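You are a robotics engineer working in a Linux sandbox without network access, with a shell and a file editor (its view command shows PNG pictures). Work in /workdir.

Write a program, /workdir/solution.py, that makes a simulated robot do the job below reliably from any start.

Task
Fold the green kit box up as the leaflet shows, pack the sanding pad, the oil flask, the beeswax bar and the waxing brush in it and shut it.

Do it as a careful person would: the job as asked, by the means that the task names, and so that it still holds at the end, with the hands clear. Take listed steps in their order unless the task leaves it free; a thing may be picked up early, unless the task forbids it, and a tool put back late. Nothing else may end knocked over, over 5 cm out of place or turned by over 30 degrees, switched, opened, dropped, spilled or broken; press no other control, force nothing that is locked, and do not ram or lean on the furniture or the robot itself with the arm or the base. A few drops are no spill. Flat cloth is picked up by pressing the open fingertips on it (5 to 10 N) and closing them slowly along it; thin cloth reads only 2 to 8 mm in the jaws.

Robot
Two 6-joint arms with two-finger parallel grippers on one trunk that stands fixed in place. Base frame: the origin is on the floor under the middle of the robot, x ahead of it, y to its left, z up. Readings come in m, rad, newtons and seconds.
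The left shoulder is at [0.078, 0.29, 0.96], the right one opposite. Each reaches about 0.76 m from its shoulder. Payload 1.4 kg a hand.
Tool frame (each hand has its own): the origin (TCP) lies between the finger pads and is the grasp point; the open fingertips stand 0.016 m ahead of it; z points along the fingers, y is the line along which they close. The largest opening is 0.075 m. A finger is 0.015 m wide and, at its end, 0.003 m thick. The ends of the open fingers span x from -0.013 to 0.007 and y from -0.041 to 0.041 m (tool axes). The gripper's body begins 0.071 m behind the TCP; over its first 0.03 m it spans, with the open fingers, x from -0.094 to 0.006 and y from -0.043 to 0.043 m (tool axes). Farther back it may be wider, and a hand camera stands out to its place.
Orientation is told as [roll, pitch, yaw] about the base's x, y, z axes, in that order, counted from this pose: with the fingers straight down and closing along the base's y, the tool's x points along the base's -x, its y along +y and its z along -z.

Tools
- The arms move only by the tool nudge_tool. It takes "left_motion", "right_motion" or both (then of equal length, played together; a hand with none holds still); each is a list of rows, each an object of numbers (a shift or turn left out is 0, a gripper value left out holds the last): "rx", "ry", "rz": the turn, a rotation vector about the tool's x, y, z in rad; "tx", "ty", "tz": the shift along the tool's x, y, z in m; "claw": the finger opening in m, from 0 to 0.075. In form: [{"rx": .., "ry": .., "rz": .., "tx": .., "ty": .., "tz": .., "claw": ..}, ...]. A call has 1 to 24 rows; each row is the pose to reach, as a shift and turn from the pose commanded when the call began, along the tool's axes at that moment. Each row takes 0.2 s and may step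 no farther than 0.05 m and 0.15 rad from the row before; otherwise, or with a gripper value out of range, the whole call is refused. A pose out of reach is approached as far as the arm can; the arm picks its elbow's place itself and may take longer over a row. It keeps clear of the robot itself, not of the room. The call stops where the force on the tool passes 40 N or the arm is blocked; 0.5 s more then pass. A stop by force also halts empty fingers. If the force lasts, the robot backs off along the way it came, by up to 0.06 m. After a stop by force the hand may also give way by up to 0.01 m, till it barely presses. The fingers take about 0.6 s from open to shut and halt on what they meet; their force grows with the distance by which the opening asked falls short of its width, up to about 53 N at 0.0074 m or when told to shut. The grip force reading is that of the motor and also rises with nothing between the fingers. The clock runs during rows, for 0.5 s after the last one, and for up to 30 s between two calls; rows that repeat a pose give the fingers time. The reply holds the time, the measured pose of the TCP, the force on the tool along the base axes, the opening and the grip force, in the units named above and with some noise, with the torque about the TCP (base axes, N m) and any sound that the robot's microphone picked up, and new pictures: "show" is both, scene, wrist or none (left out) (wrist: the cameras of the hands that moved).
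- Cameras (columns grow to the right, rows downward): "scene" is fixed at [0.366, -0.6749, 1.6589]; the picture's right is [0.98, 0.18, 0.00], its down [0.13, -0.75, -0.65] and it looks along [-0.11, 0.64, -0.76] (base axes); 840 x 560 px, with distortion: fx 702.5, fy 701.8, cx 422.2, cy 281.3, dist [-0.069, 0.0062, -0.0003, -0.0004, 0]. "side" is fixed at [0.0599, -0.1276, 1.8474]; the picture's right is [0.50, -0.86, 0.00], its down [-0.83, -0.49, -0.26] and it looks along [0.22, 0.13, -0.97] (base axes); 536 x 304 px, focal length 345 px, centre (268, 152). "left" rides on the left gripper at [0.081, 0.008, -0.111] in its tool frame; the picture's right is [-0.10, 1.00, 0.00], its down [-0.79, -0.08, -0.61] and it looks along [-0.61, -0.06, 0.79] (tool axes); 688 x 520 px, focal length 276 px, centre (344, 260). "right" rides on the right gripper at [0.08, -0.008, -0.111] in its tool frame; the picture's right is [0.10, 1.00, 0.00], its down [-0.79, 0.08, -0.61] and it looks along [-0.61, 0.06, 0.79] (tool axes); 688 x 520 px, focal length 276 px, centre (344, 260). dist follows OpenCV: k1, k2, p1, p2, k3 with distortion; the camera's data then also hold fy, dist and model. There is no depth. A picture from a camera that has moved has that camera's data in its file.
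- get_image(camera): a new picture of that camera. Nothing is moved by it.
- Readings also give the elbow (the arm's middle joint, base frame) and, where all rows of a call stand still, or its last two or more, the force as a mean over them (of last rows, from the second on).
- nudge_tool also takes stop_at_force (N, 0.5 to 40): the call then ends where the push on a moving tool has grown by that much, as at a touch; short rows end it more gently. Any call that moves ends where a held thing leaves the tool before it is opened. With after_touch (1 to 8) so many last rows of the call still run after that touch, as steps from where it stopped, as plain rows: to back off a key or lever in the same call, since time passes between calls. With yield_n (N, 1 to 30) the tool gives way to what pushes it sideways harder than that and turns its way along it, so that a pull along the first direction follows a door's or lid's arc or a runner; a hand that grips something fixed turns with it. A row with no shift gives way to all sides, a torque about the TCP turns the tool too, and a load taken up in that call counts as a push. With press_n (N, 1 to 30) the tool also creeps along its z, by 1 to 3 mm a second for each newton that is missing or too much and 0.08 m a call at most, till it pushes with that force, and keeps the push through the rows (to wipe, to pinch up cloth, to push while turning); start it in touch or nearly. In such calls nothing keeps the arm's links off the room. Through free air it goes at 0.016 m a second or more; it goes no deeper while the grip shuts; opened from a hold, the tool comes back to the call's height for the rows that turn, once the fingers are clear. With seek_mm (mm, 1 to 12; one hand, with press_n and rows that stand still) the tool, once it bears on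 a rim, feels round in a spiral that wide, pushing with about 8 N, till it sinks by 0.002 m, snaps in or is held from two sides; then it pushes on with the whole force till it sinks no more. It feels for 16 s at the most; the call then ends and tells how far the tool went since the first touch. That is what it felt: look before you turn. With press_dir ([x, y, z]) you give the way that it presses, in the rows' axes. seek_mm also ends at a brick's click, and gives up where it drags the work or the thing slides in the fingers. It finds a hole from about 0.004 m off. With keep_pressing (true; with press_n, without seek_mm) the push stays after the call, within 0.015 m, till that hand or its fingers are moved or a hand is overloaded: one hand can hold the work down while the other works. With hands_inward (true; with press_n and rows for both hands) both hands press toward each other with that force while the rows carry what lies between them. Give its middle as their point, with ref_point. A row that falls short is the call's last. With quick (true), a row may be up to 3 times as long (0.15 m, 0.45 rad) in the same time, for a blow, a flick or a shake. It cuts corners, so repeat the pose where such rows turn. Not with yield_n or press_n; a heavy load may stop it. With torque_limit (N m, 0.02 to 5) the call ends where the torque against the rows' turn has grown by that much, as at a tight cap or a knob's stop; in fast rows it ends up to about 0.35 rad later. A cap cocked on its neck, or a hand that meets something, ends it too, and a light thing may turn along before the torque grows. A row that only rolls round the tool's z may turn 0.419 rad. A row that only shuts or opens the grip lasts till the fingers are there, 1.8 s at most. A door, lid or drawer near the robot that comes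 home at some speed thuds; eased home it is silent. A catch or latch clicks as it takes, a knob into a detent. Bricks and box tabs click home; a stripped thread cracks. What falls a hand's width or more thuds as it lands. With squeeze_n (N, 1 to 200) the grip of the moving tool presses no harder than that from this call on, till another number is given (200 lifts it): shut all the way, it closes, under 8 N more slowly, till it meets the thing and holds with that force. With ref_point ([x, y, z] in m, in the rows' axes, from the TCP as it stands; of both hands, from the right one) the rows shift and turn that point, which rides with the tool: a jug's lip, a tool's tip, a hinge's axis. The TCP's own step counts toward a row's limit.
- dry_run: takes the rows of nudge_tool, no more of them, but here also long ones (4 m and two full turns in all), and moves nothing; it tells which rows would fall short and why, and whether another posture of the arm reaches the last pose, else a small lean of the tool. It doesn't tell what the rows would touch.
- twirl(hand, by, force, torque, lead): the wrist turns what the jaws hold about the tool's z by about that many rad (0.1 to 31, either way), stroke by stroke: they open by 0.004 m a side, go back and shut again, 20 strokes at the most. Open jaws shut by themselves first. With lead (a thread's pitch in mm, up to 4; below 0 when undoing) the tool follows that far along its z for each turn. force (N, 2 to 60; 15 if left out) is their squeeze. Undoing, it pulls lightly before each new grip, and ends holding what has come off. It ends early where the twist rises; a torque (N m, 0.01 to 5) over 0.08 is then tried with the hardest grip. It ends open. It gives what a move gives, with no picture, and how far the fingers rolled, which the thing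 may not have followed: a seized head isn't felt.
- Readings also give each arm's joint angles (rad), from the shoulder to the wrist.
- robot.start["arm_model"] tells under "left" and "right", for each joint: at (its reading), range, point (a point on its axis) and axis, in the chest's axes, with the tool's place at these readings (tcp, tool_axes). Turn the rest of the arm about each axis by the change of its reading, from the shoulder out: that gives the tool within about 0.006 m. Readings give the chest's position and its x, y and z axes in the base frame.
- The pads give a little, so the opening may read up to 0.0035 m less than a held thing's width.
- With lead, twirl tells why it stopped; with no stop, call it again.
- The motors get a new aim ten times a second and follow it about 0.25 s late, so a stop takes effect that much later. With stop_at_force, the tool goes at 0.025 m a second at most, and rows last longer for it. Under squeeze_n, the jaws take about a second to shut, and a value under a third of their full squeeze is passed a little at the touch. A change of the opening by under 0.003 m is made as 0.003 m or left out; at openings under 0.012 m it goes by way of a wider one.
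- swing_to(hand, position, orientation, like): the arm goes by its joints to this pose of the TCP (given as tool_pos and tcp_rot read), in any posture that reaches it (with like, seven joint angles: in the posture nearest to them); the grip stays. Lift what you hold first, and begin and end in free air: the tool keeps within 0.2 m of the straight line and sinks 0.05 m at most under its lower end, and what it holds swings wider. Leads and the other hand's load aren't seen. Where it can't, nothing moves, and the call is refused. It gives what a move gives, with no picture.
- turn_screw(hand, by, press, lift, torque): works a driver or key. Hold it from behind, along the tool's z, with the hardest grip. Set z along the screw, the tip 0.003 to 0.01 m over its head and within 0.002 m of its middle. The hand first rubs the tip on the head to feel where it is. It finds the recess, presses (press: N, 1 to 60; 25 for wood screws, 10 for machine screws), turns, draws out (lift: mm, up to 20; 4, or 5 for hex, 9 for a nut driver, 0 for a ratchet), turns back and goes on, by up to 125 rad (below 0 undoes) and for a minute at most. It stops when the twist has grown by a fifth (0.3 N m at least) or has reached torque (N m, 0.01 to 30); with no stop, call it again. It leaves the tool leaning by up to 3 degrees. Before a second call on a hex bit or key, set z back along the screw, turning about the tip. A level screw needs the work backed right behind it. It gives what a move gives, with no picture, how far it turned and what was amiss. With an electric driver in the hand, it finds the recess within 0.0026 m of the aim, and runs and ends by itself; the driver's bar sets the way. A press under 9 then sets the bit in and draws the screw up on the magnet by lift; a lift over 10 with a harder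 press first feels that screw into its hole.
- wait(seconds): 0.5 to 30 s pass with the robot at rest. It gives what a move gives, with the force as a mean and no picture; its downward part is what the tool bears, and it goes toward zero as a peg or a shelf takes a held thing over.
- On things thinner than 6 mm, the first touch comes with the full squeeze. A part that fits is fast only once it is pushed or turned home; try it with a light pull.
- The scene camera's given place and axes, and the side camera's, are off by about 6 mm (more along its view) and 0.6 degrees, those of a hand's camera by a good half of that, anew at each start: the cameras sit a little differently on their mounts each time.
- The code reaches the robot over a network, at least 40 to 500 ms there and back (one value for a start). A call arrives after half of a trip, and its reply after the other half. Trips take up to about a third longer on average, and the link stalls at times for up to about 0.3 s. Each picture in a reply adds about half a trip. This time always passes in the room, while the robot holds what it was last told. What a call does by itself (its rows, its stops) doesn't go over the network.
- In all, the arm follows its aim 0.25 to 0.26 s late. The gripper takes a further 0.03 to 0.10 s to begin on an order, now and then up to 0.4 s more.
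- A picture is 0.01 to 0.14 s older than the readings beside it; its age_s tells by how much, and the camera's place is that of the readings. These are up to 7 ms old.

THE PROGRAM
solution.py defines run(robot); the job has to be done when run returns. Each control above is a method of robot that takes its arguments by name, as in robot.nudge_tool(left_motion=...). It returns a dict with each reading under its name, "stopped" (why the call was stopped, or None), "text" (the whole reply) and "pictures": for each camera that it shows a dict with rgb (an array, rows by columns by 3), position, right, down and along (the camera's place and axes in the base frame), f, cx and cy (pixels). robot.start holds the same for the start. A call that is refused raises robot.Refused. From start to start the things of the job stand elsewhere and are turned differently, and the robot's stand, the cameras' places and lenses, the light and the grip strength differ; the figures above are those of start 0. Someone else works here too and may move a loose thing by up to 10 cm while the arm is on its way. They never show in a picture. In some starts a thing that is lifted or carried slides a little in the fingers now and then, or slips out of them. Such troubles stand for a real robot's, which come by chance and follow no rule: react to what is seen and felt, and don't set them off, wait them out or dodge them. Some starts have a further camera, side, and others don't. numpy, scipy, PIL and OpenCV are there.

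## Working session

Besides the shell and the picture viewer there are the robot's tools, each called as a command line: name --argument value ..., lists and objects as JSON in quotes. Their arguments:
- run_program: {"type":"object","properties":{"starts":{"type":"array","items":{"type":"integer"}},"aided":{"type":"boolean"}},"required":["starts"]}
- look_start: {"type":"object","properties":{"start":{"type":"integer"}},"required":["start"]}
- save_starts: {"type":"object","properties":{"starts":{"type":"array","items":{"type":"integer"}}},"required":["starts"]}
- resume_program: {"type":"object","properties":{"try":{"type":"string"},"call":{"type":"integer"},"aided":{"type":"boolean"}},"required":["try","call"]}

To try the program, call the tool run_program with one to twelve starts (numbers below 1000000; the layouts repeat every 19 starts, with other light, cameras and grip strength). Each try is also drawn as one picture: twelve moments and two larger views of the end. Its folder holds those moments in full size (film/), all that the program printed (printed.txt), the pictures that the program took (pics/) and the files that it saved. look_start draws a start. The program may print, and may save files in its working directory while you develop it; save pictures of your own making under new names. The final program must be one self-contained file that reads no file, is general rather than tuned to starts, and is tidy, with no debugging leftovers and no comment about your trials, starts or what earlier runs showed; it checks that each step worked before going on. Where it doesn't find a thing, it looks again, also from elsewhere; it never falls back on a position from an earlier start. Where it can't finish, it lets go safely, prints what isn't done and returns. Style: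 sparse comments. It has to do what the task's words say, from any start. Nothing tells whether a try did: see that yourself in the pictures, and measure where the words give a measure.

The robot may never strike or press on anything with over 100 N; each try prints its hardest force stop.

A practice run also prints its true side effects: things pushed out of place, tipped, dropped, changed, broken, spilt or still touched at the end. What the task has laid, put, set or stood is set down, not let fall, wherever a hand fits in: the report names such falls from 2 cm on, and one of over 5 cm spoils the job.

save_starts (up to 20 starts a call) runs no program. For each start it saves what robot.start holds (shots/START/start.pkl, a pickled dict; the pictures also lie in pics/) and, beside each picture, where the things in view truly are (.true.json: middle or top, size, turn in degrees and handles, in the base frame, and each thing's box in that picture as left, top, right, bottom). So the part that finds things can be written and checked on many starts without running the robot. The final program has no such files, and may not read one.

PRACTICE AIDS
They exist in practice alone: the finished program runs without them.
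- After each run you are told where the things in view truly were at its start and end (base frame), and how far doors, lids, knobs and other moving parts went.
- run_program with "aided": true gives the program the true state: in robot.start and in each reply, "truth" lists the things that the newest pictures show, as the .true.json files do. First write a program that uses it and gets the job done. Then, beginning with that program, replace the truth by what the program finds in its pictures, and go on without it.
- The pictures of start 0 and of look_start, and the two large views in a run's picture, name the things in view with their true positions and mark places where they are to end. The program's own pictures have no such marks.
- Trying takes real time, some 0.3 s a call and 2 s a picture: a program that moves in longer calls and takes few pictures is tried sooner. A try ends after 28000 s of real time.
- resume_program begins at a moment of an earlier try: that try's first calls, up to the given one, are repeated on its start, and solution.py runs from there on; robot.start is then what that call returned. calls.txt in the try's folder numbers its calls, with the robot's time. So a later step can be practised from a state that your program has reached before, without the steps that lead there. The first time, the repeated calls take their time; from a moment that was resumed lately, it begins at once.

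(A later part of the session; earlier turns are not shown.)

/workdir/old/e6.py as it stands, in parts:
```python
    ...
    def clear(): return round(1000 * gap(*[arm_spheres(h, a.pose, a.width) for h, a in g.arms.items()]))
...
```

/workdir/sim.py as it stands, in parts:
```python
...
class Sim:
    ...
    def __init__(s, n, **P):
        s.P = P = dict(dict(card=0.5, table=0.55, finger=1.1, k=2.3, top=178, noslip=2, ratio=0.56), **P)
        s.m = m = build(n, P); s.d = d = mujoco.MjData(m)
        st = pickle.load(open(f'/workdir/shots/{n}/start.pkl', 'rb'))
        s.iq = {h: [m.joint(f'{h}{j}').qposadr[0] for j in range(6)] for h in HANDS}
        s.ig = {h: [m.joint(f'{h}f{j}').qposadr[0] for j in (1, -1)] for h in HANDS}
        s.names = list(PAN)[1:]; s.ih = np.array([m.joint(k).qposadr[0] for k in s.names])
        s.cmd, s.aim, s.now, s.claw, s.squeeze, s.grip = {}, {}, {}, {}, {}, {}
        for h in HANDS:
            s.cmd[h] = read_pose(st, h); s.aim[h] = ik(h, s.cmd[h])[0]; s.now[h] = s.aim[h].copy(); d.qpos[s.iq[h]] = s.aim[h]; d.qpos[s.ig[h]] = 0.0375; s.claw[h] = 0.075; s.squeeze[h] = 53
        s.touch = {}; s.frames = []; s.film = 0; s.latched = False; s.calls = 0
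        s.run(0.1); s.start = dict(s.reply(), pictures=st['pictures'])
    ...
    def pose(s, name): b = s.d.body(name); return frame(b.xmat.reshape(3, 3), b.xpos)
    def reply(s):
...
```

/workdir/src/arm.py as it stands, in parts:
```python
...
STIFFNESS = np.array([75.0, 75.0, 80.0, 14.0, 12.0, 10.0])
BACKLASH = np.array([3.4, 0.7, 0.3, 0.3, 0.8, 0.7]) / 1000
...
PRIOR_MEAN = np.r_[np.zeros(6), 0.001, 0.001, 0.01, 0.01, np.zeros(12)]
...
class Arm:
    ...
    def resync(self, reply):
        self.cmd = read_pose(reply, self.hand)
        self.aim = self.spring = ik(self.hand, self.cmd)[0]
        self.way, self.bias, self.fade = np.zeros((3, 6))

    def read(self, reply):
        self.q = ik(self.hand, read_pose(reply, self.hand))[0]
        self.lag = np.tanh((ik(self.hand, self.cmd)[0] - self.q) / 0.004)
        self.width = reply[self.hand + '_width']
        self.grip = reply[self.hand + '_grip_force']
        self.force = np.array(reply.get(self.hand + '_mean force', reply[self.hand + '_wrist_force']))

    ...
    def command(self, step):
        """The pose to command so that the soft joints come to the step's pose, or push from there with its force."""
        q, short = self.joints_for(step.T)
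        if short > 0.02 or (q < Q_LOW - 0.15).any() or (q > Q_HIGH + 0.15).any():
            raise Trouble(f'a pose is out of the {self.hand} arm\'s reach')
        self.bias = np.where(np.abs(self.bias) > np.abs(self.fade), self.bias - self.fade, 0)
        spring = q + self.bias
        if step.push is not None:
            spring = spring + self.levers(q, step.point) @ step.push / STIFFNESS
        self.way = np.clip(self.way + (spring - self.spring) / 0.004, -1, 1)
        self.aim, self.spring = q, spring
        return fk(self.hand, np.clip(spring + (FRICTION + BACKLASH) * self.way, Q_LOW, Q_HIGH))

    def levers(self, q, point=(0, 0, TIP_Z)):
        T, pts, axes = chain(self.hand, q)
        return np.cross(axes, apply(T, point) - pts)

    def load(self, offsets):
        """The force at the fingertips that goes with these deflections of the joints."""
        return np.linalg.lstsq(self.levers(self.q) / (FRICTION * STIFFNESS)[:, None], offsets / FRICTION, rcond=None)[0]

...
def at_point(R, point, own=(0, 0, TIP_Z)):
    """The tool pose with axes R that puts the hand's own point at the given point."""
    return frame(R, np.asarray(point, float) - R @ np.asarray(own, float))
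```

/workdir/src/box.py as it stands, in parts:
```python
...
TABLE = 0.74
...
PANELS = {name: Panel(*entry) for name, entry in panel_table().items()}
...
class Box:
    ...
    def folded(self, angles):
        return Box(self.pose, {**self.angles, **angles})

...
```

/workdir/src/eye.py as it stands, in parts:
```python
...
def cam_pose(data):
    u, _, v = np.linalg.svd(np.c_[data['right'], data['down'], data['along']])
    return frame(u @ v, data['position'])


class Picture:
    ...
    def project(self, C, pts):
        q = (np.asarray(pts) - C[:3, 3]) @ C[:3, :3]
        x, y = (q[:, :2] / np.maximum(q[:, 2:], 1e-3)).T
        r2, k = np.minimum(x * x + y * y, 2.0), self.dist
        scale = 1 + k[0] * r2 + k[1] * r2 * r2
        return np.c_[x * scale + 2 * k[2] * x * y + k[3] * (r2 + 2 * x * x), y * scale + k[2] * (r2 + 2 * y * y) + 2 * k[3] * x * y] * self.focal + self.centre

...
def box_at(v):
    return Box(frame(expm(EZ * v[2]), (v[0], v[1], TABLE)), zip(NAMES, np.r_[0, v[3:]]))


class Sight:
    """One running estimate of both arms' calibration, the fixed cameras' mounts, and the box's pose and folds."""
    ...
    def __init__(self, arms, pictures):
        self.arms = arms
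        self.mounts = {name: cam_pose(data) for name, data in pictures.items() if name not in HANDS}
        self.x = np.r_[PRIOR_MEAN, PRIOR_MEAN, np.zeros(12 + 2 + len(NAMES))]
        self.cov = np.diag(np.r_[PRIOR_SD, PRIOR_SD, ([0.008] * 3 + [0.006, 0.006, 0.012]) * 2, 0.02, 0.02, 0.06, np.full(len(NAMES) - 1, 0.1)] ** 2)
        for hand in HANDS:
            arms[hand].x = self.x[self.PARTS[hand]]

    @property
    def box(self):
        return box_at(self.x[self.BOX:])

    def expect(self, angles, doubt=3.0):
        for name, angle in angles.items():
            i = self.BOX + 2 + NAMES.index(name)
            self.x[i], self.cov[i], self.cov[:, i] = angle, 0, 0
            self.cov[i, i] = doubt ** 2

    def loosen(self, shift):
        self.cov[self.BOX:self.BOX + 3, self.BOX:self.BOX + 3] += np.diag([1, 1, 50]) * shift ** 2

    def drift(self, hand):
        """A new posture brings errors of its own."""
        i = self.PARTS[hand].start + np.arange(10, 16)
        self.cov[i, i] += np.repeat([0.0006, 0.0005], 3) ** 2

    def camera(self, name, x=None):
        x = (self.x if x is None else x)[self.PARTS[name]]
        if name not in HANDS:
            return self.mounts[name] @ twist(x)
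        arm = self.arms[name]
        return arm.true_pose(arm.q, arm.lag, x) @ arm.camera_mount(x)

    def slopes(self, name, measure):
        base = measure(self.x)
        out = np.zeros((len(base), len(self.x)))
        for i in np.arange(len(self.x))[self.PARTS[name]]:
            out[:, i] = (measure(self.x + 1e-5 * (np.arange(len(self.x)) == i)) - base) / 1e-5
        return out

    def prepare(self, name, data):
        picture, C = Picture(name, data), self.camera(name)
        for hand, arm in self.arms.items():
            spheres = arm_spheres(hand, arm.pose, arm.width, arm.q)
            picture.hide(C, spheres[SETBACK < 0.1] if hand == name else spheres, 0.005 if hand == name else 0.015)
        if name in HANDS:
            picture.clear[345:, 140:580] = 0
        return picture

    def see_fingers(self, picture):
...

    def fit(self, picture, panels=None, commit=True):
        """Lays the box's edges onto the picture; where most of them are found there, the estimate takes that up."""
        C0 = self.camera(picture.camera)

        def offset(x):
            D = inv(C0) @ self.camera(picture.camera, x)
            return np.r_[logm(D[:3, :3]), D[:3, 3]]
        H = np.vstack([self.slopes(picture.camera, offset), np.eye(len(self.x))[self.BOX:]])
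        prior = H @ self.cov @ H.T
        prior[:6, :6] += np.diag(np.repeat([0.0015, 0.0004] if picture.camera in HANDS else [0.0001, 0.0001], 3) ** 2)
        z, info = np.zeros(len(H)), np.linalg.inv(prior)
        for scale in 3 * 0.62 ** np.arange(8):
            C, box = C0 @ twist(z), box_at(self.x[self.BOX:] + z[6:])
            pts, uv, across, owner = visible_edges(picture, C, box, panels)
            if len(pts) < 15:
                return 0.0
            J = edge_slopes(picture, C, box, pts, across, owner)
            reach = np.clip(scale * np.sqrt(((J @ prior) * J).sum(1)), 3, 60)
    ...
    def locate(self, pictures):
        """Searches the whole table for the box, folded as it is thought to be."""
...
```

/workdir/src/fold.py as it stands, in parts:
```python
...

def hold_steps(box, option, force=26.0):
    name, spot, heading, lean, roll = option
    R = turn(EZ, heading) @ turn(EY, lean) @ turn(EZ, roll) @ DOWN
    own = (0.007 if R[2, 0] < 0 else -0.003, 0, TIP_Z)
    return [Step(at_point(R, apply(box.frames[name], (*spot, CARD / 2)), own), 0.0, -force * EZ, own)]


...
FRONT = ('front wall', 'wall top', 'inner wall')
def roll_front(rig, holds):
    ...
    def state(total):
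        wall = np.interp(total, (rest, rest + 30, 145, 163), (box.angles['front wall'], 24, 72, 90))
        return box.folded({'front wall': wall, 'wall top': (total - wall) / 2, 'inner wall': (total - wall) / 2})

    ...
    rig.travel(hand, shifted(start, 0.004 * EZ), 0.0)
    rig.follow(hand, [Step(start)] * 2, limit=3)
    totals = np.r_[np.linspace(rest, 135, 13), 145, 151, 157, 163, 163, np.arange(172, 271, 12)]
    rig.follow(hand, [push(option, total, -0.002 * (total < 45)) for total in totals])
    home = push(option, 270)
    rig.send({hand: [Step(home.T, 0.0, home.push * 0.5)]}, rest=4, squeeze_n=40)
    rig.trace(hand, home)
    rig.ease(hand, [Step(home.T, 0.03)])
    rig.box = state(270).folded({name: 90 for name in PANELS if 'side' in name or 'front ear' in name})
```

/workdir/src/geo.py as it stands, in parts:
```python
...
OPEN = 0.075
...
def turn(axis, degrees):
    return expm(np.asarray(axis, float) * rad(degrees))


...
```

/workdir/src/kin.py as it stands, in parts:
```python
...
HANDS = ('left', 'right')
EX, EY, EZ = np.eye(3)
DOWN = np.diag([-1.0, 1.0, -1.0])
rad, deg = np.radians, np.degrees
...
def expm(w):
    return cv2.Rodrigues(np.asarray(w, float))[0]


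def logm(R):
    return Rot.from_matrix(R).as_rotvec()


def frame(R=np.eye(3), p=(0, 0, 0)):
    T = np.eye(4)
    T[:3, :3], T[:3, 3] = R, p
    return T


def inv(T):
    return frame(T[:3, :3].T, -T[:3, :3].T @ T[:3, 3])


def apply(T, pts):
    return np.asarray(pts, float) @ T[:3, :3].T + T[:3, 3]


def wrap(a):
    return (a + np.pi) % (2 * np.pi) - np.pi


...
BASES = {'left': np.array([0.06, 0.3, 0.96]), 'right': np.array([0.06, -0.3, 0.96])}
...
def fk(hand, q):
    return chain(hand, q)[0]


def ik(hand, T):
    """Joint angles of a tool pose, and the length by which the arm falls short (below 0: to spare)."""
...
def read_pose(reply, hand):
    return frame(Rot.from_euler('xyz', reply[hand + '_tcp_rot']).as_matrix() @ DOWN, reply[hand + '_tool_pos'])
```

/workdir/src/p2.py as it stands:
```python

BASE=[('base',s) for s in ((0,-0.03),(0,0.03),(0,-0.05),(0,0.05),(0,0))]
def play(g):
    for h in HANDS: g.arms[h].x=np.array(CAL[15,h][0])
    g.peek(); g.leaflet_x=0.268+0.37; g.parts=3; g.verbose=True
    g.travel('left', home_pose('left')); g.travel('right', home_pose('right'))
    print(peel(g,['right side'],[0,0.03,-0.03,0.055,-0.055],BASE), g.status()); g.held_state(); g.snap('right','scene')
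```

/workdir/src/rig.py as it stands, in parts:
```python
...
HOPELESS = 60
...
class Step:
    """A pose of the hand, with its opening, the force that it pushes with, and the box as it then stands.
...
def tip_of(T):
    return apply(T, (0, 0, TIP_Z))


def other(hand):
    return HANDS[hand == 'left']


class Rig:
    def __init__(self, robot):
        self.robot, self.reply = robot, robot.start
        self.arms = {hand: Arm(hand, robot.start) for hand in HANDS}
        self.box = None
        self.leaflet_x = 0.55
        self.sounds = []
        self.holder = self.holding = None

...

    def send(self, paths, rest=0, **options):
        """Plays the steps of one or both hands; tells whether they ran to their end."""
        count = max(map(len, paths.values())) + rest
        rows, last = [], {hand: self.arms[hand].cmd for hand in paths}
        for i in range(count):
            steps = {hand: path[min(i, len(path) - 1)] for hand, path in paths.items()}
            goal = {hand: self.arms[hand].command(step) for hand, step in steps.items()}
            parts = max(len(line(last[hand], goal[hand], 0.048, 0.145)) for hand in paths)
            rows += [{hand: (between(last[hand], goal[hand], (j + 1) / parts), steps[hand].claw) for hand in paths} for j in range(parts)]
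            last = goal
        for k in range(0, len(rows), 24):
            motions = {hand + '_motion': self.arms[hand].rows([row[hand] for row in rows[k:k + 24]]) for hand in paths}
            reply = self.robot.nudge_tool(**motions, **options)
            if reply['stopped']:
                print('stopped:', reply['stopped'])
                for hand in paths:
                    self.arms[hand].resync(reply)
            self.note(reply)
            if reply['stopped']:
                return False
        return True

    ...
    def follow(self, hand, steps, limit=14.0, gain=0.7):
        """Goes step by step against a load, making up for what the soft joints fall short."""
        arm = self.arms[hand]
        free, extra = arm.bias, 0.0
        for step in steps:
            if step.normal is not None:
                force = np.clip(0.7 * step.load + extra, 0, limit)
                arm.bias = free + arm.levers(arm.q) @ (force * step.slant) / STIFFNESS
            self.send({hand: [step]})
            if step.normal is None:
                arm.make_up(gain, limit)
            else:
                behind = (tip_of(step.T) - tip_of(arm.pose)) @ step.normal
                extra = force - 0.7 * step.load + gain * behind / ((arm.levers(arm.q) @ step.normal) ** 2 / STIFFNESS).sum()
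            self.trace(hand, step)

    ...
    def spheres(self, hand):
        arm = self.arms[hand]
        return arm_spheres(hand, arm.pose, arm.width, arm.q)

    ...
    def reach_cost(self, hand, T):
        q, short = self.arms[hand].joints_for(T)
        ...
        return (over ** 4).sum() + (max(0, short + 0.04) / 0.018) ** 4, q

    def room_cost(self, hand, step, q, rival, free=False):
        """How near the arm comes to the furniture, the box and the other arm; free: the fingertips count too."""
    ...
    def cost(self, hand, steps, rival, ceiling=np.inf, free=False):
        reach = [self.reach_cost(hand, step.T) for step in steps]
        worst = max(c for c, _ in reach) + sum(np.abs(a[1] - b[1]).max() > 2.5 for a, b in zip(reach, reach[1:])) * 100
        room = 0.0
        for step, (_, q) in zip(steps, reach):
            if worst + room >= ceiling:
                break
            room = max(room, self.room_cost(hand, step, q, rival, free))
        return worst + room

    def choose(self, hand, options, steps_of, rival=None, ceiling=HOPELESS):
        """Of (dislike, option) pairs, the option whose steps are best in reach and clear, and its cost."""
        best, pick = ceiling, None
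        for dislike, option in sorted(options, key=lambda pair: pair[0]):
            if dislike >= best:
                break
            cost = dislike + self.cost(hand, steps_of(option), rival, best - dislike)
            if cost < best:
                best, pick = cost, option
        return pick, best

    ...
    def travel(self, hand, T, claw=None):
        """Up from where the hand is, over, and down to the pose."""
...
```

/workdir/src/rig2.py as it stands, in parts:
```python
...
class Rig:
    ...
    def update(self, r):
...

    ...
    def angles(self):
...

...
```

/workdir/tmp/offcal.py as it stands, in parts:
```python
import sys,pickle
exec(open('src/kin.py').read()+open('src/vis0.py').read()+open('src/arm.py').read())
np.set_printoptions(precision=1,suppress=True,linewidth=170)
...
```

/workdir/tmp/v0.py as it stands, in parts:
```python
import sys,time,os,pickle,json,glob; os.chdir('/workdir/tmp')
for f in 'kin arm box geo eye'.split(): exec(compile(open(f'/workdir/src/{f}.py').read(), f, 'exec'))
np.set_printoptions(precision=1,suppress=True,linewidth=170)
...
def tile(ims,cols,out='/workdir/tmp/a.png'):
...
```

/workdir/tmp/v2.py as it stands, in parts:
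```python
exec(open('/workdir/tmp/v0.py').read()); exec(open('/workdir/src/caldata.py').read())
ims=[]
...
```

View /workdir/start0/pics/000_scene.png

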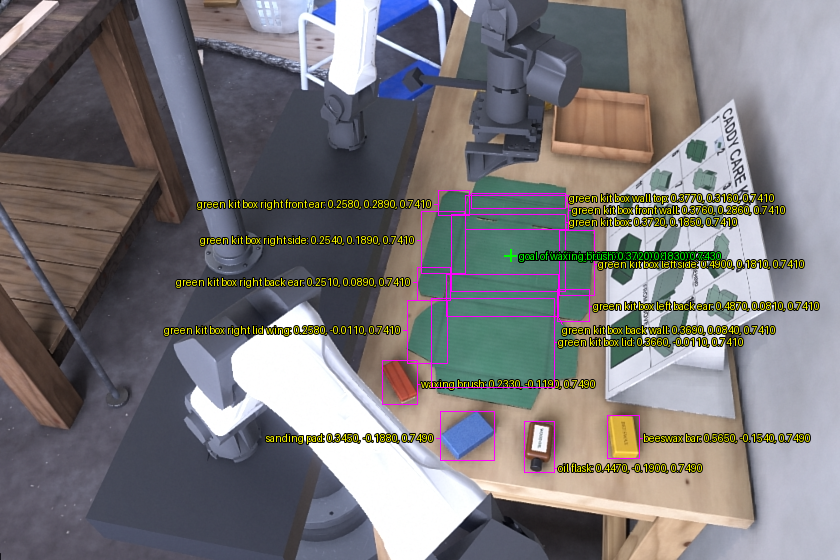

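```bash
cd /workdir; ls pics old runs/002_start0 runs/002_start0/pics runs/018_start15 | head -80; cat runs/018_start15/printed.txt | head -40; python3 -c "
import json
d=json.load(open('shots/15/pics/000_scene.true.json'))
for x in d['things']: print(x)
print({k:v for k,v in d.items() if k!='things'})"
```

```text
old:
e1.py
e2.py
e3.py
e4.py
e5.py
e6.py
e7.py
e8.py
geo.py
ops0.py
rig0.py
rig1.py
rig2.py

pics:

runs/002_start0:
calls.txt
film
film.png
pics
printed.txt
solution.py

runs/002_start0/pics:
000_left.json
000_left.png
000_right.json
000_right.png
000_scene.json
000_scene.png
000_side.json
000_side.png
003_left.json
003_left.png
003_scene.json
003_scene.png
020_right.json
020_right.png
020_scene.json
020_scene.png
022_right.json
022_right.png
023_left.json
023_left.png
025_right.json
025_right.png
028_right.json
028_right.png

runs/018_start15:
calls.txt
film
film.png
log.pkl
pics
printed.txt
record.pkl
solution.py
  STOP call 4 right rows 9 q [ 30.3  48.7 113.4 -23.3 -23.5  68.5] last [ 31.   58.6 117.3  -5.  -11.4  63.6]
stopped: stopped in row 9 (right hand): the arm was blocked; the commanded pose is now the measured one
   holder right tip err [-4.6  0.6  0.8] load [0. 0. 0.] F [-1.1 -2.2  4.2]
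l lift the right side ((0, -15, 0, 0, 43), ('base', (0, -0.03), -118, 46, 90)) cost 1.2 reach 0.0 {}
   l  err [-1.6 -1.  -1.1] load [ 0.5  0.4 -0.2] w 70/-1 g 0  | 0.437 0.067 166
   l  err [ 0.4 -0.7 -1.5] load [0.3 0.8 0.7] w 70/-1 g 0  | 0.437 0.067 166
   l  err [-5.7  4.6 -1.6] load [ -0.5  -0.3 -18.6] w 70/70 g 0  | 0.437 0.067 166
Traceback (most recent call last):
  File "solution.py", line 956, in run
    try: play(g)
         ~~~~^^^
  File "solution.py", line 969, in play
    print(peel(g,['right side'],[0,0.03,-0.03,0.055,-0.055],BASE), g.status()); g.held_state(); g.snap('right','scene')
          ~~~~^^^^^^^^^^^^^^^^^^^^^^^^^^^^^^^^^^^^^^^^^^^^^^^^^^^
  File "solution.py", line 739, in peel
    rig.trace(hand, start); rig.snap(hand)
                            ~~~~~~~~^^^^^^
  File "solution.py", line 951, in snap
    r = self.robot.get_image(camera=c); p = r['pictures'][c]; self.note(r)
                                                              ~~~~~~~~~^^^
  File "solution.py", line 922, in note
    Rig.note(self, r); self.calls += 1
    ~~~~~~~~^^^^^^^^^
  File "solution.py", line 467, in note
    arm.read(reply)
    ~~~~~~~~^^^^^^^
  File "solution.py", line 206, in read
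    self.q = ik(self.hand, read_pose(reply, self.hand))[0]
                           ~~~~~~~~~^^^^^^^^^^^^^^^^^^
  File "solution.py", line 98, in read_pose
    return frame(Rot.from_euler('xyz', reply[hand + '_tcp_rot']).as_matrix() @ DOWN, reply[hand + '_tool_pos'])
                                       ~~~~~^^^^^^^^^^^^^^^^^^^
KeyError: 'left_tcp_rot'
{'name': 'green kit box', 'centre': [0.437, 0.067, 0.741], 'size': [0.183, 0.148, 0.003], 'yaw': 166.0, 'tilt': 0, 'foot_top_z': [0.74, 0.743], 'box': [371, 321, 476, 401]}
{'name': 'sanding pad', 'centre': [0.413, -0.312, 0.749], 'size': [0.066, 0.04, 0.018], 'yaw': 79.0, 'tilt': 0, 'foot_top_z': [0.74, 0.758], 'box': [395, 186, 414, 213]}
{'name': 'green kit box inside', 'top': [0.437, 0.066, 0.743], 'size': [0.156, 0.111], 'yaw': 166.0}
{'name': 'oil flask', 'centre': [0.683, -0.333, 0.749], 'size': [0.071, 0.036, 0.019], 'yaw': 162.0, 'tilt': 0, 'foot_top_z': [0.74, 0.759], 'box': [262, 200, 297, 218]}
{'name': 'beeswax bar', 'centre': [0.541, -0.334, 0.749], 'size': [0.06, 0.034, 0.018], 'yaw': 72.0, 'tilt': 0, 'foot_top_z': [0.74, 0.758], 'box': [335, 187, 355, 214]}
{'name': 'waxing brush', 'centre': [0.314, -0.339, 0.749], 'size': [0.068, 0.028, 0.019], 'yaw': -85.0, 'tilt': 0, 'foot_top_z': [0.74, 0.759], 'box': [437, 170, 457, 197]}
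{'name': 'green kit box right back ear', 'centre': [0.298, -0.001, 0.741], 'handles': [[0.297, -0.024, 0.741]], 'moves': 'turns', 'axis': [-0.97, 0.24, 0.0], 'pivot': [0.305, 0.027, 0.741], 'now': 0.0, 'shut_open': [90.0, 0.0], 'box': [477, 300, 503, 329]}
{'name': 'green kit box right lid wing', 'centre': [0.285, -0.1, 0.741], 'handles': [[0.266, -0.109, 0.741]], 'moves': 'turns', 'axis': [0.24, 0.97, 0.0], 'pivot': [0.305, -0.102, 0.741], 'now': 0.0, 'shut_open': [90.0, 0.0], 'box': [474, 258, 497, 299]}
{'name': 'green kit box right side', 'centre': [0.322, 0.096, 0.741], 'moves': 'turns', 'axis': [0.24, 0.97, 0.0], 'pivot': [0.348, 0.089, 0.741], 'now': 0.0, 'shut_open': [90.0, 0.0], 'box': [475, 328, 505, 402]}
{'name': 'green kit box lid flap', 'centre': [0.368, -0.211, 0.741], 'handles': [[0.364, -0.226, 0.741]], 'moves': 'turns', 'axis': [-0.97, 0.24, 0.0], 'pivot': [0.373, -0.19, 0.741], 'now': 0.0, 'shut_open': [90.0, 0.0], 'box': [394, 224, 472, 244]}
{'name': 'green kit box back wall', 'centre': [0.413, -0.031, 0.741], 'moves': 'turns', 'axis': [-0.97, 0.24, 0.0], 'pivot': [0.419, -0.005, 0.741], 'now': -0.0, 'shut_open': [90.0, 0.0], 'box': [380, 297, 476, 326]}
{'name': 'green kit box lid', 'centre': [0.39, -0.123, 0.741], 'moves': 'turns', 'axis': [-0.97, 0.24, 0.0], 'pivot': [0.406, -0.056, 0.741], 'now': -0.0, 'shut_open': [90.0, 0.0], 'box': [384, 240, 475, 302]}
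{'name': 'green kit box right front ear', 'centre': [0.347, 0.193, 0.741], 'handles': [[0.356, 0.214, 0.741]], 'moves': 'turns', 'axis': [0.97, -0.24, 0.0], 'pivot': [0.339, 0.165, 0.741], 'now': -0.0, 'shut_open': [90.0, 0.0], 'box': [476, 399, 504, 435]}
{'name': 'green kit box left lid wing', 'centre': [0.493, -0.152, 0.741], 'handles': [[0.506, -0.169, 0.741]], 'moves': 'turns', 'axis': [-0.24, -0.97, 0.0], 'pivot': [0.474, -0.144, 0.741], 'now': 0.0, 'shut_open': [90.0, 0.0], 'box': [365, 243, 391, 294]}
{'name': 'green kit box left back ear', 'centre': [0.527, -0.058, 0.741], 'handles': [[0.512, -0.078, 0.741]], 'moves': 'turns', 'axis': [-0.97, 0.24, 0.0], 'pivot': [0.535, -0.03, 0.741], 'now': 0.0, 'shut_open': [90.0, 0.0], 'box': [353, 294, 381, 323]}
{'name': 'green kit box front wall', 'centre': [0.461, 0.165, 0.741], 'moves': 'turns', 'axis': [0.97, -0.24, 0.0], 'pivot': [0.455, 0.139, 0.741], 'now': -0.0, 'shut_open': [90.0, 0.0], 'box': [366, 395, 476, 432]}
{'time_s': 0.0}
```

```bash
cd /workdir; python3 sheet.py 002_start0 'pics/0[02]*' 4 0.5; ls tmp/*.png; cat sheet.py
```

```text
12
tmp/a.png
tmp/m0.png
tmp/m1.png
tmp/m2.png
tmp/m3.png
tmp/m4.png
import sys,glob,cv2,numpy as np
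# usage: sheet.py run pattern cols scale [x0 y0 x1 y1] [from to]
run,pat,cols,sc=sys.argv[1],sys.argv[2],int(sys.argv[3]),float(sys.argv[4])
run=sorted(glob.glob(f'/workdir/runs/{run}*'))[0]
fs=[]
for p in pat.split(','): fs+=sorted(glob.glob(f'{run}/{p}.png'))
a=list(map(int,sys.argv[5:]))
if len(a) in (2,6): fs=fs[a[-2]:a[-1]]
ims=[]
for f in fs:
    im=cv2.imread(f)
    if len(a)>=4: im=im[a[1]:a[3],a[0]:a[2]]
    im=cv2.resize(im,None,fx=sc,fy=sc,interpolation=cv2.INTER_AREA if sc<1 else cv2.INTER_CUBIC)
    im=(255*(im/255.)**0.8).astype('u1')
    cv2.putText(im,f.split('/')[-1][:-4],(3,14),0,0.5,(0,255,255),1)
    ims.append(im)
H=max(i.shape[0] for i in ims);W=max(i.shape[1] for i in ims)
ims=[cv2.copyMakeBorder(i,0,H-i.shape[0],0,W-i.shape[1],0) for i in ims]
while len(ims)%cols: ims.append(np.zeros_like(ims[0]))
cv2.imwrite('/workdir/tmp/a.png',np.vstack([np.hstack(ims[k:k+cols]) for k in range(0,len(ims),cols)]))
print(len(fs))
```

View /workdir/tmp/a.png

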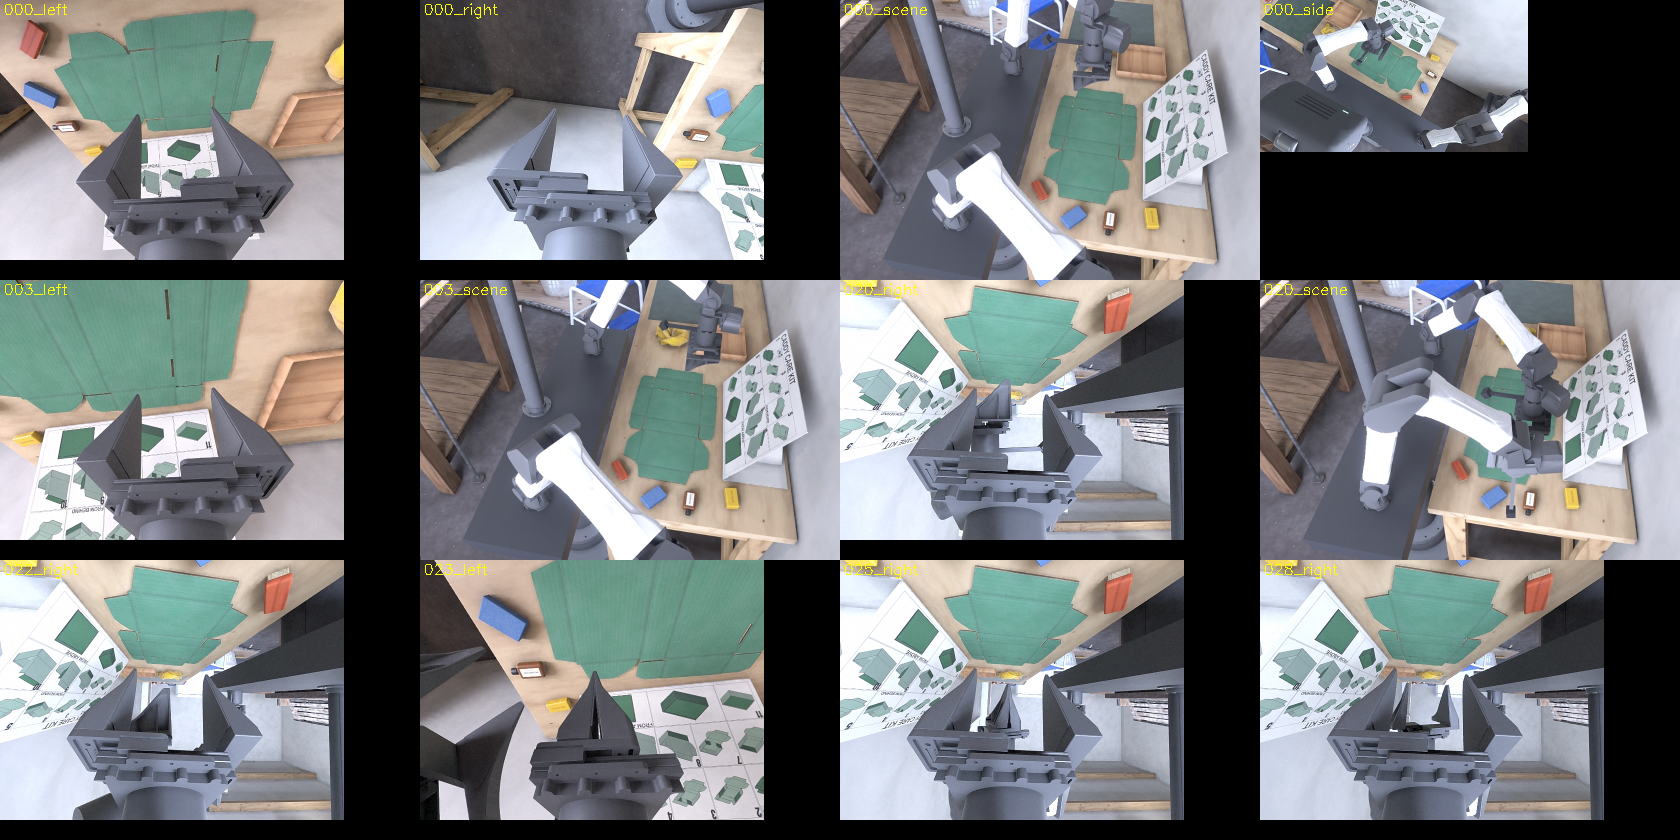

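```bash
cd /workdir; mkdir -p old/ctx3; cp src/*.py old/ctx3/; rm src/rig2.py src/ops0.py src/vis0.py src/p2.py
python3 - <<'E'
import re
def sub(f,a,b,n=1):
    s=open(f).read(); assert a in s,(f,a); open(f,'w').write(s.replace(a,b) if n==0 else s.replace(a,b,n))
sub('src/eye.py','0.0013\n','0.0024\n')
sub('src/eye.py','''    def fit(self, picture, panels=None, commit=True):''','''    def fit(self, picture, panels=None, commit=True):''')
sub('src/eye.py','''np.repeat([0.0015, 0.0004] if picture.camera in HANDS else [0.0001, 0.0001], 3) ** 2)''','''np.repeat([0.004, 0.001], 3) * picture.shake) ** 2''')
sub('src/eye.py','''        if name in HANDS:
            picture.clear[345:, 140:580] = 0
''','''        picture.shake = 0.05
        if name in HANDS:
            picture.clear[345:, 140:580] = 0
            picture.shake = 0.4 + 0.4 * np.linalg.norm(self.arms[name].strain)
''')
sub('src/arm.py','''        self.way, self.bias, self.fade = np.zeros((3, 6))
''','''        self.way, self.bias, self.fade, self.strain = np.zeros((4, 6))
''')
sub('src/arm.py','''        spring = q + self.bias
        if step.push is not None:
            spring = spring + self.levers(q, step.point) @ step.push / STIFFNESS
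''','''        offsets = self.bias + self.yielding(q, step)
        offsets = offsets / max(1.0, self.stretch(q, offsets))
        spring, self.strain = q + offsets, offsets * STIFFNESS
''')
sub('src/arm.py','''    def levers(self, q, point''','''    def yielding(self, q, step):
        return np.zeros(6) if step.push is None else self.levers(q, step.point) @ step.push / STIFFNESS

    def stretch(self, q, offsets):
        """How far a command lies off the pose, as a share of what the arm takes without counting itself blocked."""
        D = inv(fk(self.hand, q)) @ fk(self.hand, q + offsets)
        return max(np.linalg.norm(D[:3, 3]) / 0.125, np.linalg.norm(logm(D[:3, :3])) / rad(22))

    def levers(self, q, point''')
sub('src/rig.py','''        self.box = None
''','''        self.sight = Sight(self.arms, robot.start['pictures'])
''')
sub('src/rig.py','''    def send(self, paths''','''    @property
    def box(self):
        return self.sight.box

    def pictures(self, *cameras):
        out = []
        for name in cameras:
            if name in HANDS or name in self.sight.mounts:
                data = self.robot.get_image(camera=name)['pictures'][name]
                if name in HANDS:
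                    self.arms[name].q = ik(name, cam_pose(data) @ inv(self.arms[name].mount))[0]
                out.append(self.sight.prepare(name, data))
        return out

    def look(self, *cameras):
        found = []
        for picture in self.pictures(*cameras):
            if picture.camera in HANDS and picture.camera != self.holder:
                self.sight.drift(picture.camera)
                self.sight.see_fingers(picture)
            found.append(self.sight.fit(picture))
        return max(found)

    def send(self, paths''')
sub('src/rig.py','''        worst = max(c for c, _ in reach) +''','''        arm = self.arms[hand]
        reach = [(c + (max(0, arm.stretch(q, arm.yielding(q, step)) - 0.75) / 0.15) ** 2 if step.push is not None else c, q) for step, (c, q) in zip(steps, reach)]
        worst = max(c for c, _ in reach) +''')
sub('src/rig.py','''        room = 0.0
        for step, (_, q) in zip(steps, reach):
            if worst + room >= ceiling:
                break
            room = max(room, self.room_cost(hand, step, q, rival, free))''','''        room = 0.0
        for step, (_, q) in zip(steps, reach):
            if worst + room >= ceiling:
                break
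            room = max(room, self.room_cost(hand, step, q, rival, free))''')
sub('src/rig.py','rival=None, ceiling=HOPELESS):','rival=None, ceiling=HOPELESS, free=False):')
sub('src/rig.py','steps_of(option), rival, best - dislike)','steps_of(option), rival, best - dislike, free)')
sub('src/eye.py','''        return box_at(self.x[self.BOX:])

    def expect''','''        if not np.array_equal(self.known[0], self.x[self.BOX:]):
            self.known = self.x[self.BOX:].copy(), box_at(self.x[self.BOX:])
        return self.known[1]

    def expect''')
sub('src/eye.py','''        for hand in HANDS:
            arms[hand].x''','''        self.known = None, None
        for hand in HANDS:
            arms[hand].x''')
s=open('src/fold.py').read()
s=re.sub(r'rig\.box = box\.folded\((\{.*\})\)',r'rig.sight.expect(\1, 6)',s)
s=s.replace("rig.box = state(270).folded({name: 90 for name in PANELS if 'side' in name or 'front ear' in name})","rig.sight.expect({name: 90 for name in PANELS if 'side' in name or 'front ear' in name or name in FRONT}, 1)")
s=s.replace('force=26.0','force=20.0')
open('src/fold.py','w').write(s)
E
cat > src/survey.py <<'E'


# ---------------------------------------------------------------- getting to know the place
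def find_box(rig, pictures):
    sight = rig.sight
    sight.locate([(picture, sight.camera(picture.camera)) for picture in pictures])
    return max([sight.fit(picture) for picture in sorted(pictures, key=lambda picture: picture.camera in HANDS)])


def viewing(hand, target, option):
    swing, lean, roll, distance = option
    way = BASES[hand] - target
    R = turn(EZ, deg(np.arctan2(way[1], way[0])) + swing) @ turn(EY, lean) @ turn(EZ, 180 - swing + roll) @ DOWN
    return at_point(R, target, (-0.01, 0, distance))


def calibrate(rig, hand):
    """The hand looks at the blank in several postures, which shows how far its readings are off."""
    s = 1 if hand == 'left' else -1
    for spot, wish in (((0, -0.03), (0, 0, 0)), ((0, -0.08), (-50 * s, 35, -70 * s)), ((0, -0.03), (0, 35, 0)), ((0, 0), (55 * s, 35, 80 * s)), ((0, -0.03), (0, 12, 95 * s))):
        target = apply(rig.box.pose, (*spot, 0))
        options = [(((np.array(change) / (25, 10, 25, 0.03)) ** 2).sum(), np.r_[wish, 0.11] + change)
                   for change in product((0, 25, -25), (0, 10, 20), (0, 25, -25), (0, 0.04))]
        option, _ = rig.choose(hand, options, lambda o: [Step(viewing(hand, target, o), OPEN)], rig.spheres(other(hand)), 12, True)
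        if option is not None:
            rig.travel(hand, viewing(hand, target, option), OPEN)
            rig.look(hand)
E
cat > src/dev.py <<'E'

import pickle, base64, zlib, time
np.set_printoptions(precision=1, suppress=True, linewidth=170)
LOG = None
def say(*a): print(*a, file=LOG, flush=True) if LOG else print(*a)
def short(n): return ''.join(w[0] for w in n.split()) if ' ' in n else n[:2]
EDGE = {(372, 185): .165}
class Spy:
    def __init__(self, robot, g): self.robot, self.g, self.start, self.Refused = robot, g, robot.start, robot.Refused; self.cmd = {h: g.arms[h].cmd for h in HANDS}
    def get_image(self, **k): r = self.robot.get_image(**k); self.g.seen(r); return r
    def wait(self, **k): r = self.robot.wait(**k); self.g.seen(r); return r
    def nudge_tool(self, **k):
        rows = {h: [(self.cmd[h] @ frame(expm([w['r' + c] for c in 'xyz']), [w['t' + c] for c in 'xyz']), w.get('claw')) for w in k[h + '_motion']] for h in HANDS if h + '_motion' in k}
        r = self.robot.nudge_tool(**k); self.g.seen(r)
        for h in rows: self.cmd[h] = read_pose(r, h) if r['stopped'] else rows[h][-1][0]
        self.g.record.append(dict(call=self.g.calls, rows=rows, opt={a: b for a, b in k.items() if 'motion' not in a}, reply={a: b for a, b in r.items() if a != 'pictures'}))
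        if r['stopped']:
            say('  STOPPED', r['stopped'])
            for h in rows: say('  STOP call', self.g.calls, h, 'rows', len(rows[h]), 'q', deg(ik(h, read_pose(r, h))[0]), 'last', deg(ik(h, rows[h][-1][0])[0]))
        return r
def dump(g):
    d = {k: v for k, v in g.__dict__.items() if k not in ('robot', 'reply', 'arms', 'sight', 'holding', 'log', 'record')}
    s = g.holding
    d.update(arm_dicts={h: dict(a.__dict__) for h, a in g.arms.items()}, sight_dict={k: v for k, v in g.sight.__dict__.items() if k not in ('arms', 'known', 'last')}, hold_state=s and (s.T, s.claw, s.push, s.point))
    return pickle.dumps(d)
def restore(g, data):
    g.__dict__.update(pickle.loads(data))
    g.arms = {h: Arm.__new__(Arm) for h in HANDS}; g.sight = Sight.__new__(Sight)
    g.sight.__dict__.update(g.__dict__.pop('sight_dict'), arms=g.arms, known=(None, None))
    for h, d in g.__dict__.pop('arm_dicts').items(): g.arms[h].__dict__.update(d, x=g.sight.x[Sight.PARTS[h]])
    s = g.__dict__.pop('hold_state'); g.holding = s and Step(*s)
    return g
class DevRig(Rig):
    parts = 1; verbose = True; blind = False
    def __init__(self, robot, state=None):
        self.calls = 0; self.true = dict.fromkeys(PANELS, 0.0); self.things = {}; self.log = []
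        if state: restore(self, zlib.decompress(base64.b64decode(state))); self.sounds = []; self.reply = robot.start
        else: Rig.__init__(self, robot)
        self.record = []; self.robot = Spy(robot, self)
        self.calls -= 1; self.seen(robot.start)
    def mark(self, name):
        open(f'ck_{name}_{self.calls}.txt', 'w').write(base64.b64encode(zlib.compress(dump(self))).decode())
        say('MARK', name, self.calls, 't', self.time, self.status())
    def seen(self, r):
        self.calls += 1; self.time = r.get('time', getattr(self, 'time', 0))
        if 'click' in r['text'] or 'thud' in r['text']: say('  SOUND', [l for l in r['text'].split('\n') if 'click' in l or 'thud' in l])
        for x in r.get('truth') or []:
            if 'now' in x: self.true[x['name'][14:].replace('lid wing', 'wing').replace('lid flap', 'flap')] = x['now']
            else: self.things[x['name']] = x
    def true_pose(self):
        b = self.things['green kit box']
        return frame(turn(EZ, b['yaw'] + 180), (*b['centre'][:2], TABLE))
    def peek(self):
        self.sight.expect({k: v for k, v in self.true.items() if k != 'base'}, 1.0)
        if self.blind: B = self.true_pose(); self.sight.x[56:59] = B[0, 3], B[1, 3], np.arctan2(B[1, 0], B[0, 0])
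    def status(self):
        if 'green kit box' not in self.things: return ''
        b = self.things['green kit box']
        return ' '.join(f'{short(k)}={v:.0f}' for k, v in self.true.items() if abs(v) > 1.5) + f" | {b['centre'][0]:.3f} {b['centre'][1]:.3f} {b['yaw']:.0f}" + (f" tilt {b['tilt']}" if b['tilt'] else '')
    def belief(self):
        b = self.box
        return ' '.join(f'{short(k)}={v:.0f}' for k, v in b.angles.items() if abs(v) > 1.5) + f" | {b.pose[0, 3]:.3f} {b.pose[1, 3]:.3f} {deg(wrap(self.sight.x[58] + np.pi)):.0f}"
    def trace(self, h, s):
        if self.verbose:
            a = self.arms[h]; B = self.box.pose[:3, :3]
            want = ' '.join(f'{short(k)}:{v:.0f}' for k, v in s.box.angles.items() if abs(v - self.box.angles[k]) > 2) if s.box else ''
            say(f'   {self.calls} {h[0]} {want} err', (apply(a.pose, s.point) - apply(s.T, s.point)) @ B * 1000, 'load', a.load(a.spring - a.q) @ B, f'w {a.width * 1000:.0f}/{-1 if s.claw is None else s.claw * 1000:.0f} g {a.grip:.0f}', self.status())
    def held_state(self):
        if self.holder:
            a = self.arms[self.holder]; say('   holder', self.holder, 'tip err', (apply(a.pose, self.holding.point) - apply(self.holding.T, self.holding.point)) * 1000, 'load', a.load(a.spring - a.q), 'F', a.force)
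    def planned(self, hand, what, option, cost, steps_of):
        tight = {}; reach = 0; self.held_state()
        for s in steps_of(option):
            c, q = self.reach_cost(hand, s.T); reach = max(reach, c); self.room_cost(hand, s, q, self.spheres(other(hand)))
            for k, v in self.tight.items(): tight[k] = min(v, tight.get(k, 1))
        say(f'{hand[0]} {what}', str(option).replace('np.float64', ''), f'cost {cost:.1f} reach {reach:.1f}', {k: round(v * 1000) for k, v in tight.items() if v < 0})
    def pictures(self, *cams):
        if self.blind: return []
        out = Rig.pictures(self, *cams)
        for i, p in enumerate(out): self.log.append(dict(cam=p.camera, call=self.calls - len(out) + 1 + i, state=zlib.compress(dump(self))))
        return out
    def look(self, *cams):
        if self.blind: self.peek(); return 1.0
        tips = {h: apply(inv(self.box.pose), tip_of(self.arms[h].pose)) for h in cams if h in HANDS}
        f = Rig.look(self, *cams)
        say(f'  {self.calls} look', *cams, f'{f:.2f}', *[(apply(inv(self.box.pose), tip_of(self.arms[h].pose)) - t) * 1000 for h, t in tips.items()], self.belief(), ' TRUE', self.status())
        return f
    def snap(self, *cams): self.pictures(*cams)
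def run(robot):
    global LOG
    LOG = open('log.txt', 'w')
    g = DevRig(robot, STATE)
    try: play(g)
    except Trouble as e: say('TROUBLE', e); print('TROUBLE', e)
    finally:
        say('END', g.calls, g.time, g.status())
        pickle.dump(g.log, open('log.pkl', 'wb')); pickle.dump((g.record, {h: a.__dict__ for h, a in g.arms.items()}), open('record.pkl', 'wb'))
STATE = None
E
cat > tmp/lab.py <<'E'
import sys,time,os; sys.path.insert(0,'/workdir'); os.chdir('/workdir/tmp')
import sim
for f in 'kin arm box geo eye rig survey fold dev'.split(): exec(compile(open(f'/workdir/src/{f}.py').read(), f, 'exec'))
BACKLASH*=0; PRIOR_MEAN[6:10]=0; DevRig.blind=True
def begin(n, **P):
    r=sim.Sim(n, **P); g=DevRig(r); g.peek(); g.leaflet_x=sim.EDGE[n]+0.37
    return r,g
def save(r,g,name): pickle.dump((r,dump(g)),open(f'st_{name}.pkl','wb'))
def load(name):
    r,d=pickle.load(open(f'st_{name}.pkl','rb')); r.touch={}; r.frames=[]; r.start=r.reply()
    return r,DevRig(r,base64.b64encode(zlib.compress(d)))
def touches(r):
    print(sorted({(a.split('_')[0] if 'finger' not in a or a.split('_')[1] in ('16',) else a, b) for a,b in r.touch if not a.endswith('_16')}))
BASE=[('base',s) for s in ((0,-0.03),(0,0.03),(0,-0.05),(0,0.05),(0,0))]
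E
cat > tmp/l0.py <<'E'
exec(open('/workdir/tmp/v0.py').read())
import sim
ims=[]
for n in range(19):
    st=pickle.load(open(f'/workdir/shots/{n}/start.pkl','rb'))
    p=Picture('scene',st['pictures']['scene']); C=cam_pose(st['pictures']['scene'])
    xs,ys=np.arange(0.1,1.0,0.004),np.arange(0.7,-0.55,-0.004)
    G=np.stack(np.meshgrid(xs[::-1],ys,[TABLE],indexing='ij'),-1).reshape(-1,3)
    uv=p.project(C,G).astype('f4').reshape(len(xs),len(ys),2)
    ims.append(cv2.remap(p.rgb,uv[...,0],uv[...,1],cv2.INTER_LINEAR).clip(0,255).astype('u1'))
    cv2.putText(ims[-1],str(n),(3,14),0,.5,(255,0,0),2)
tile(ims,5)
E
cd tmp; PYTHONPATH=/workdir python3 l0.py
```

```text
Traceback (most recent call last):
  File "/workdir/tmp/l0.py", line 1, in <module>
    exec(open('/workdir/tmp/v0.py').read())
    ~~~~^^^^^^^^^^^^^^^^^^^^^^^^^^^^^^^^^^^
  File "<string>", line 2, in <module>
  File "kin", line 4, in <module>
    for n in range(19):
    ^^^^^^^^^^
ModuleNotFoundError: No module named 'cv2'
```

View /workdir/tmp/a.png

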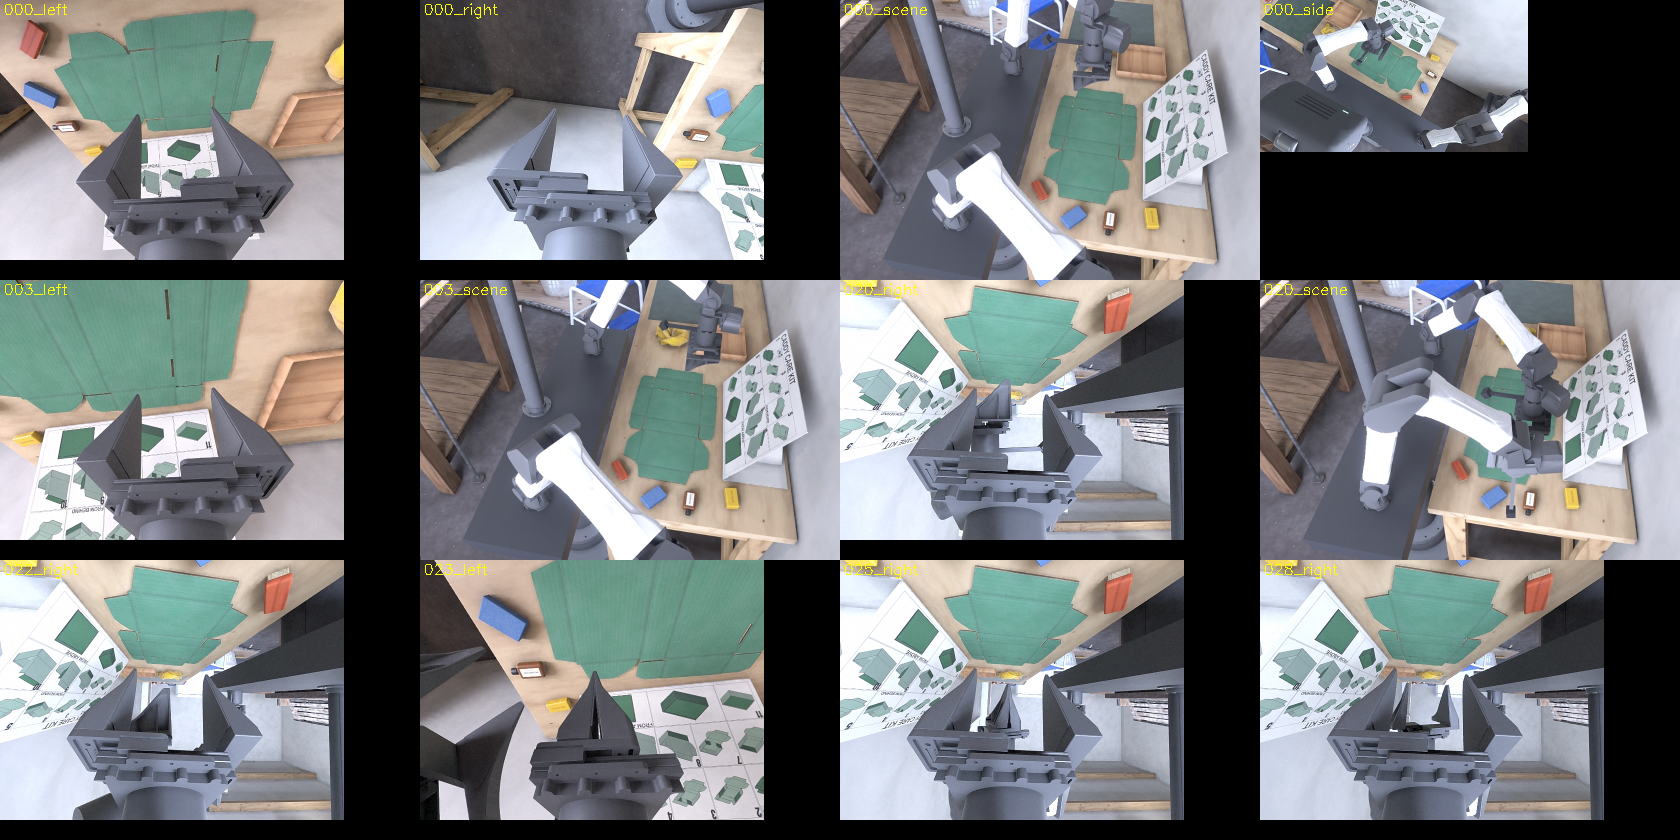

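```bash
cd /workdir/tmp; sed -i '/^import sim$/d' l0.py; python3 l0.py && echo ok
```

```text
ok
```

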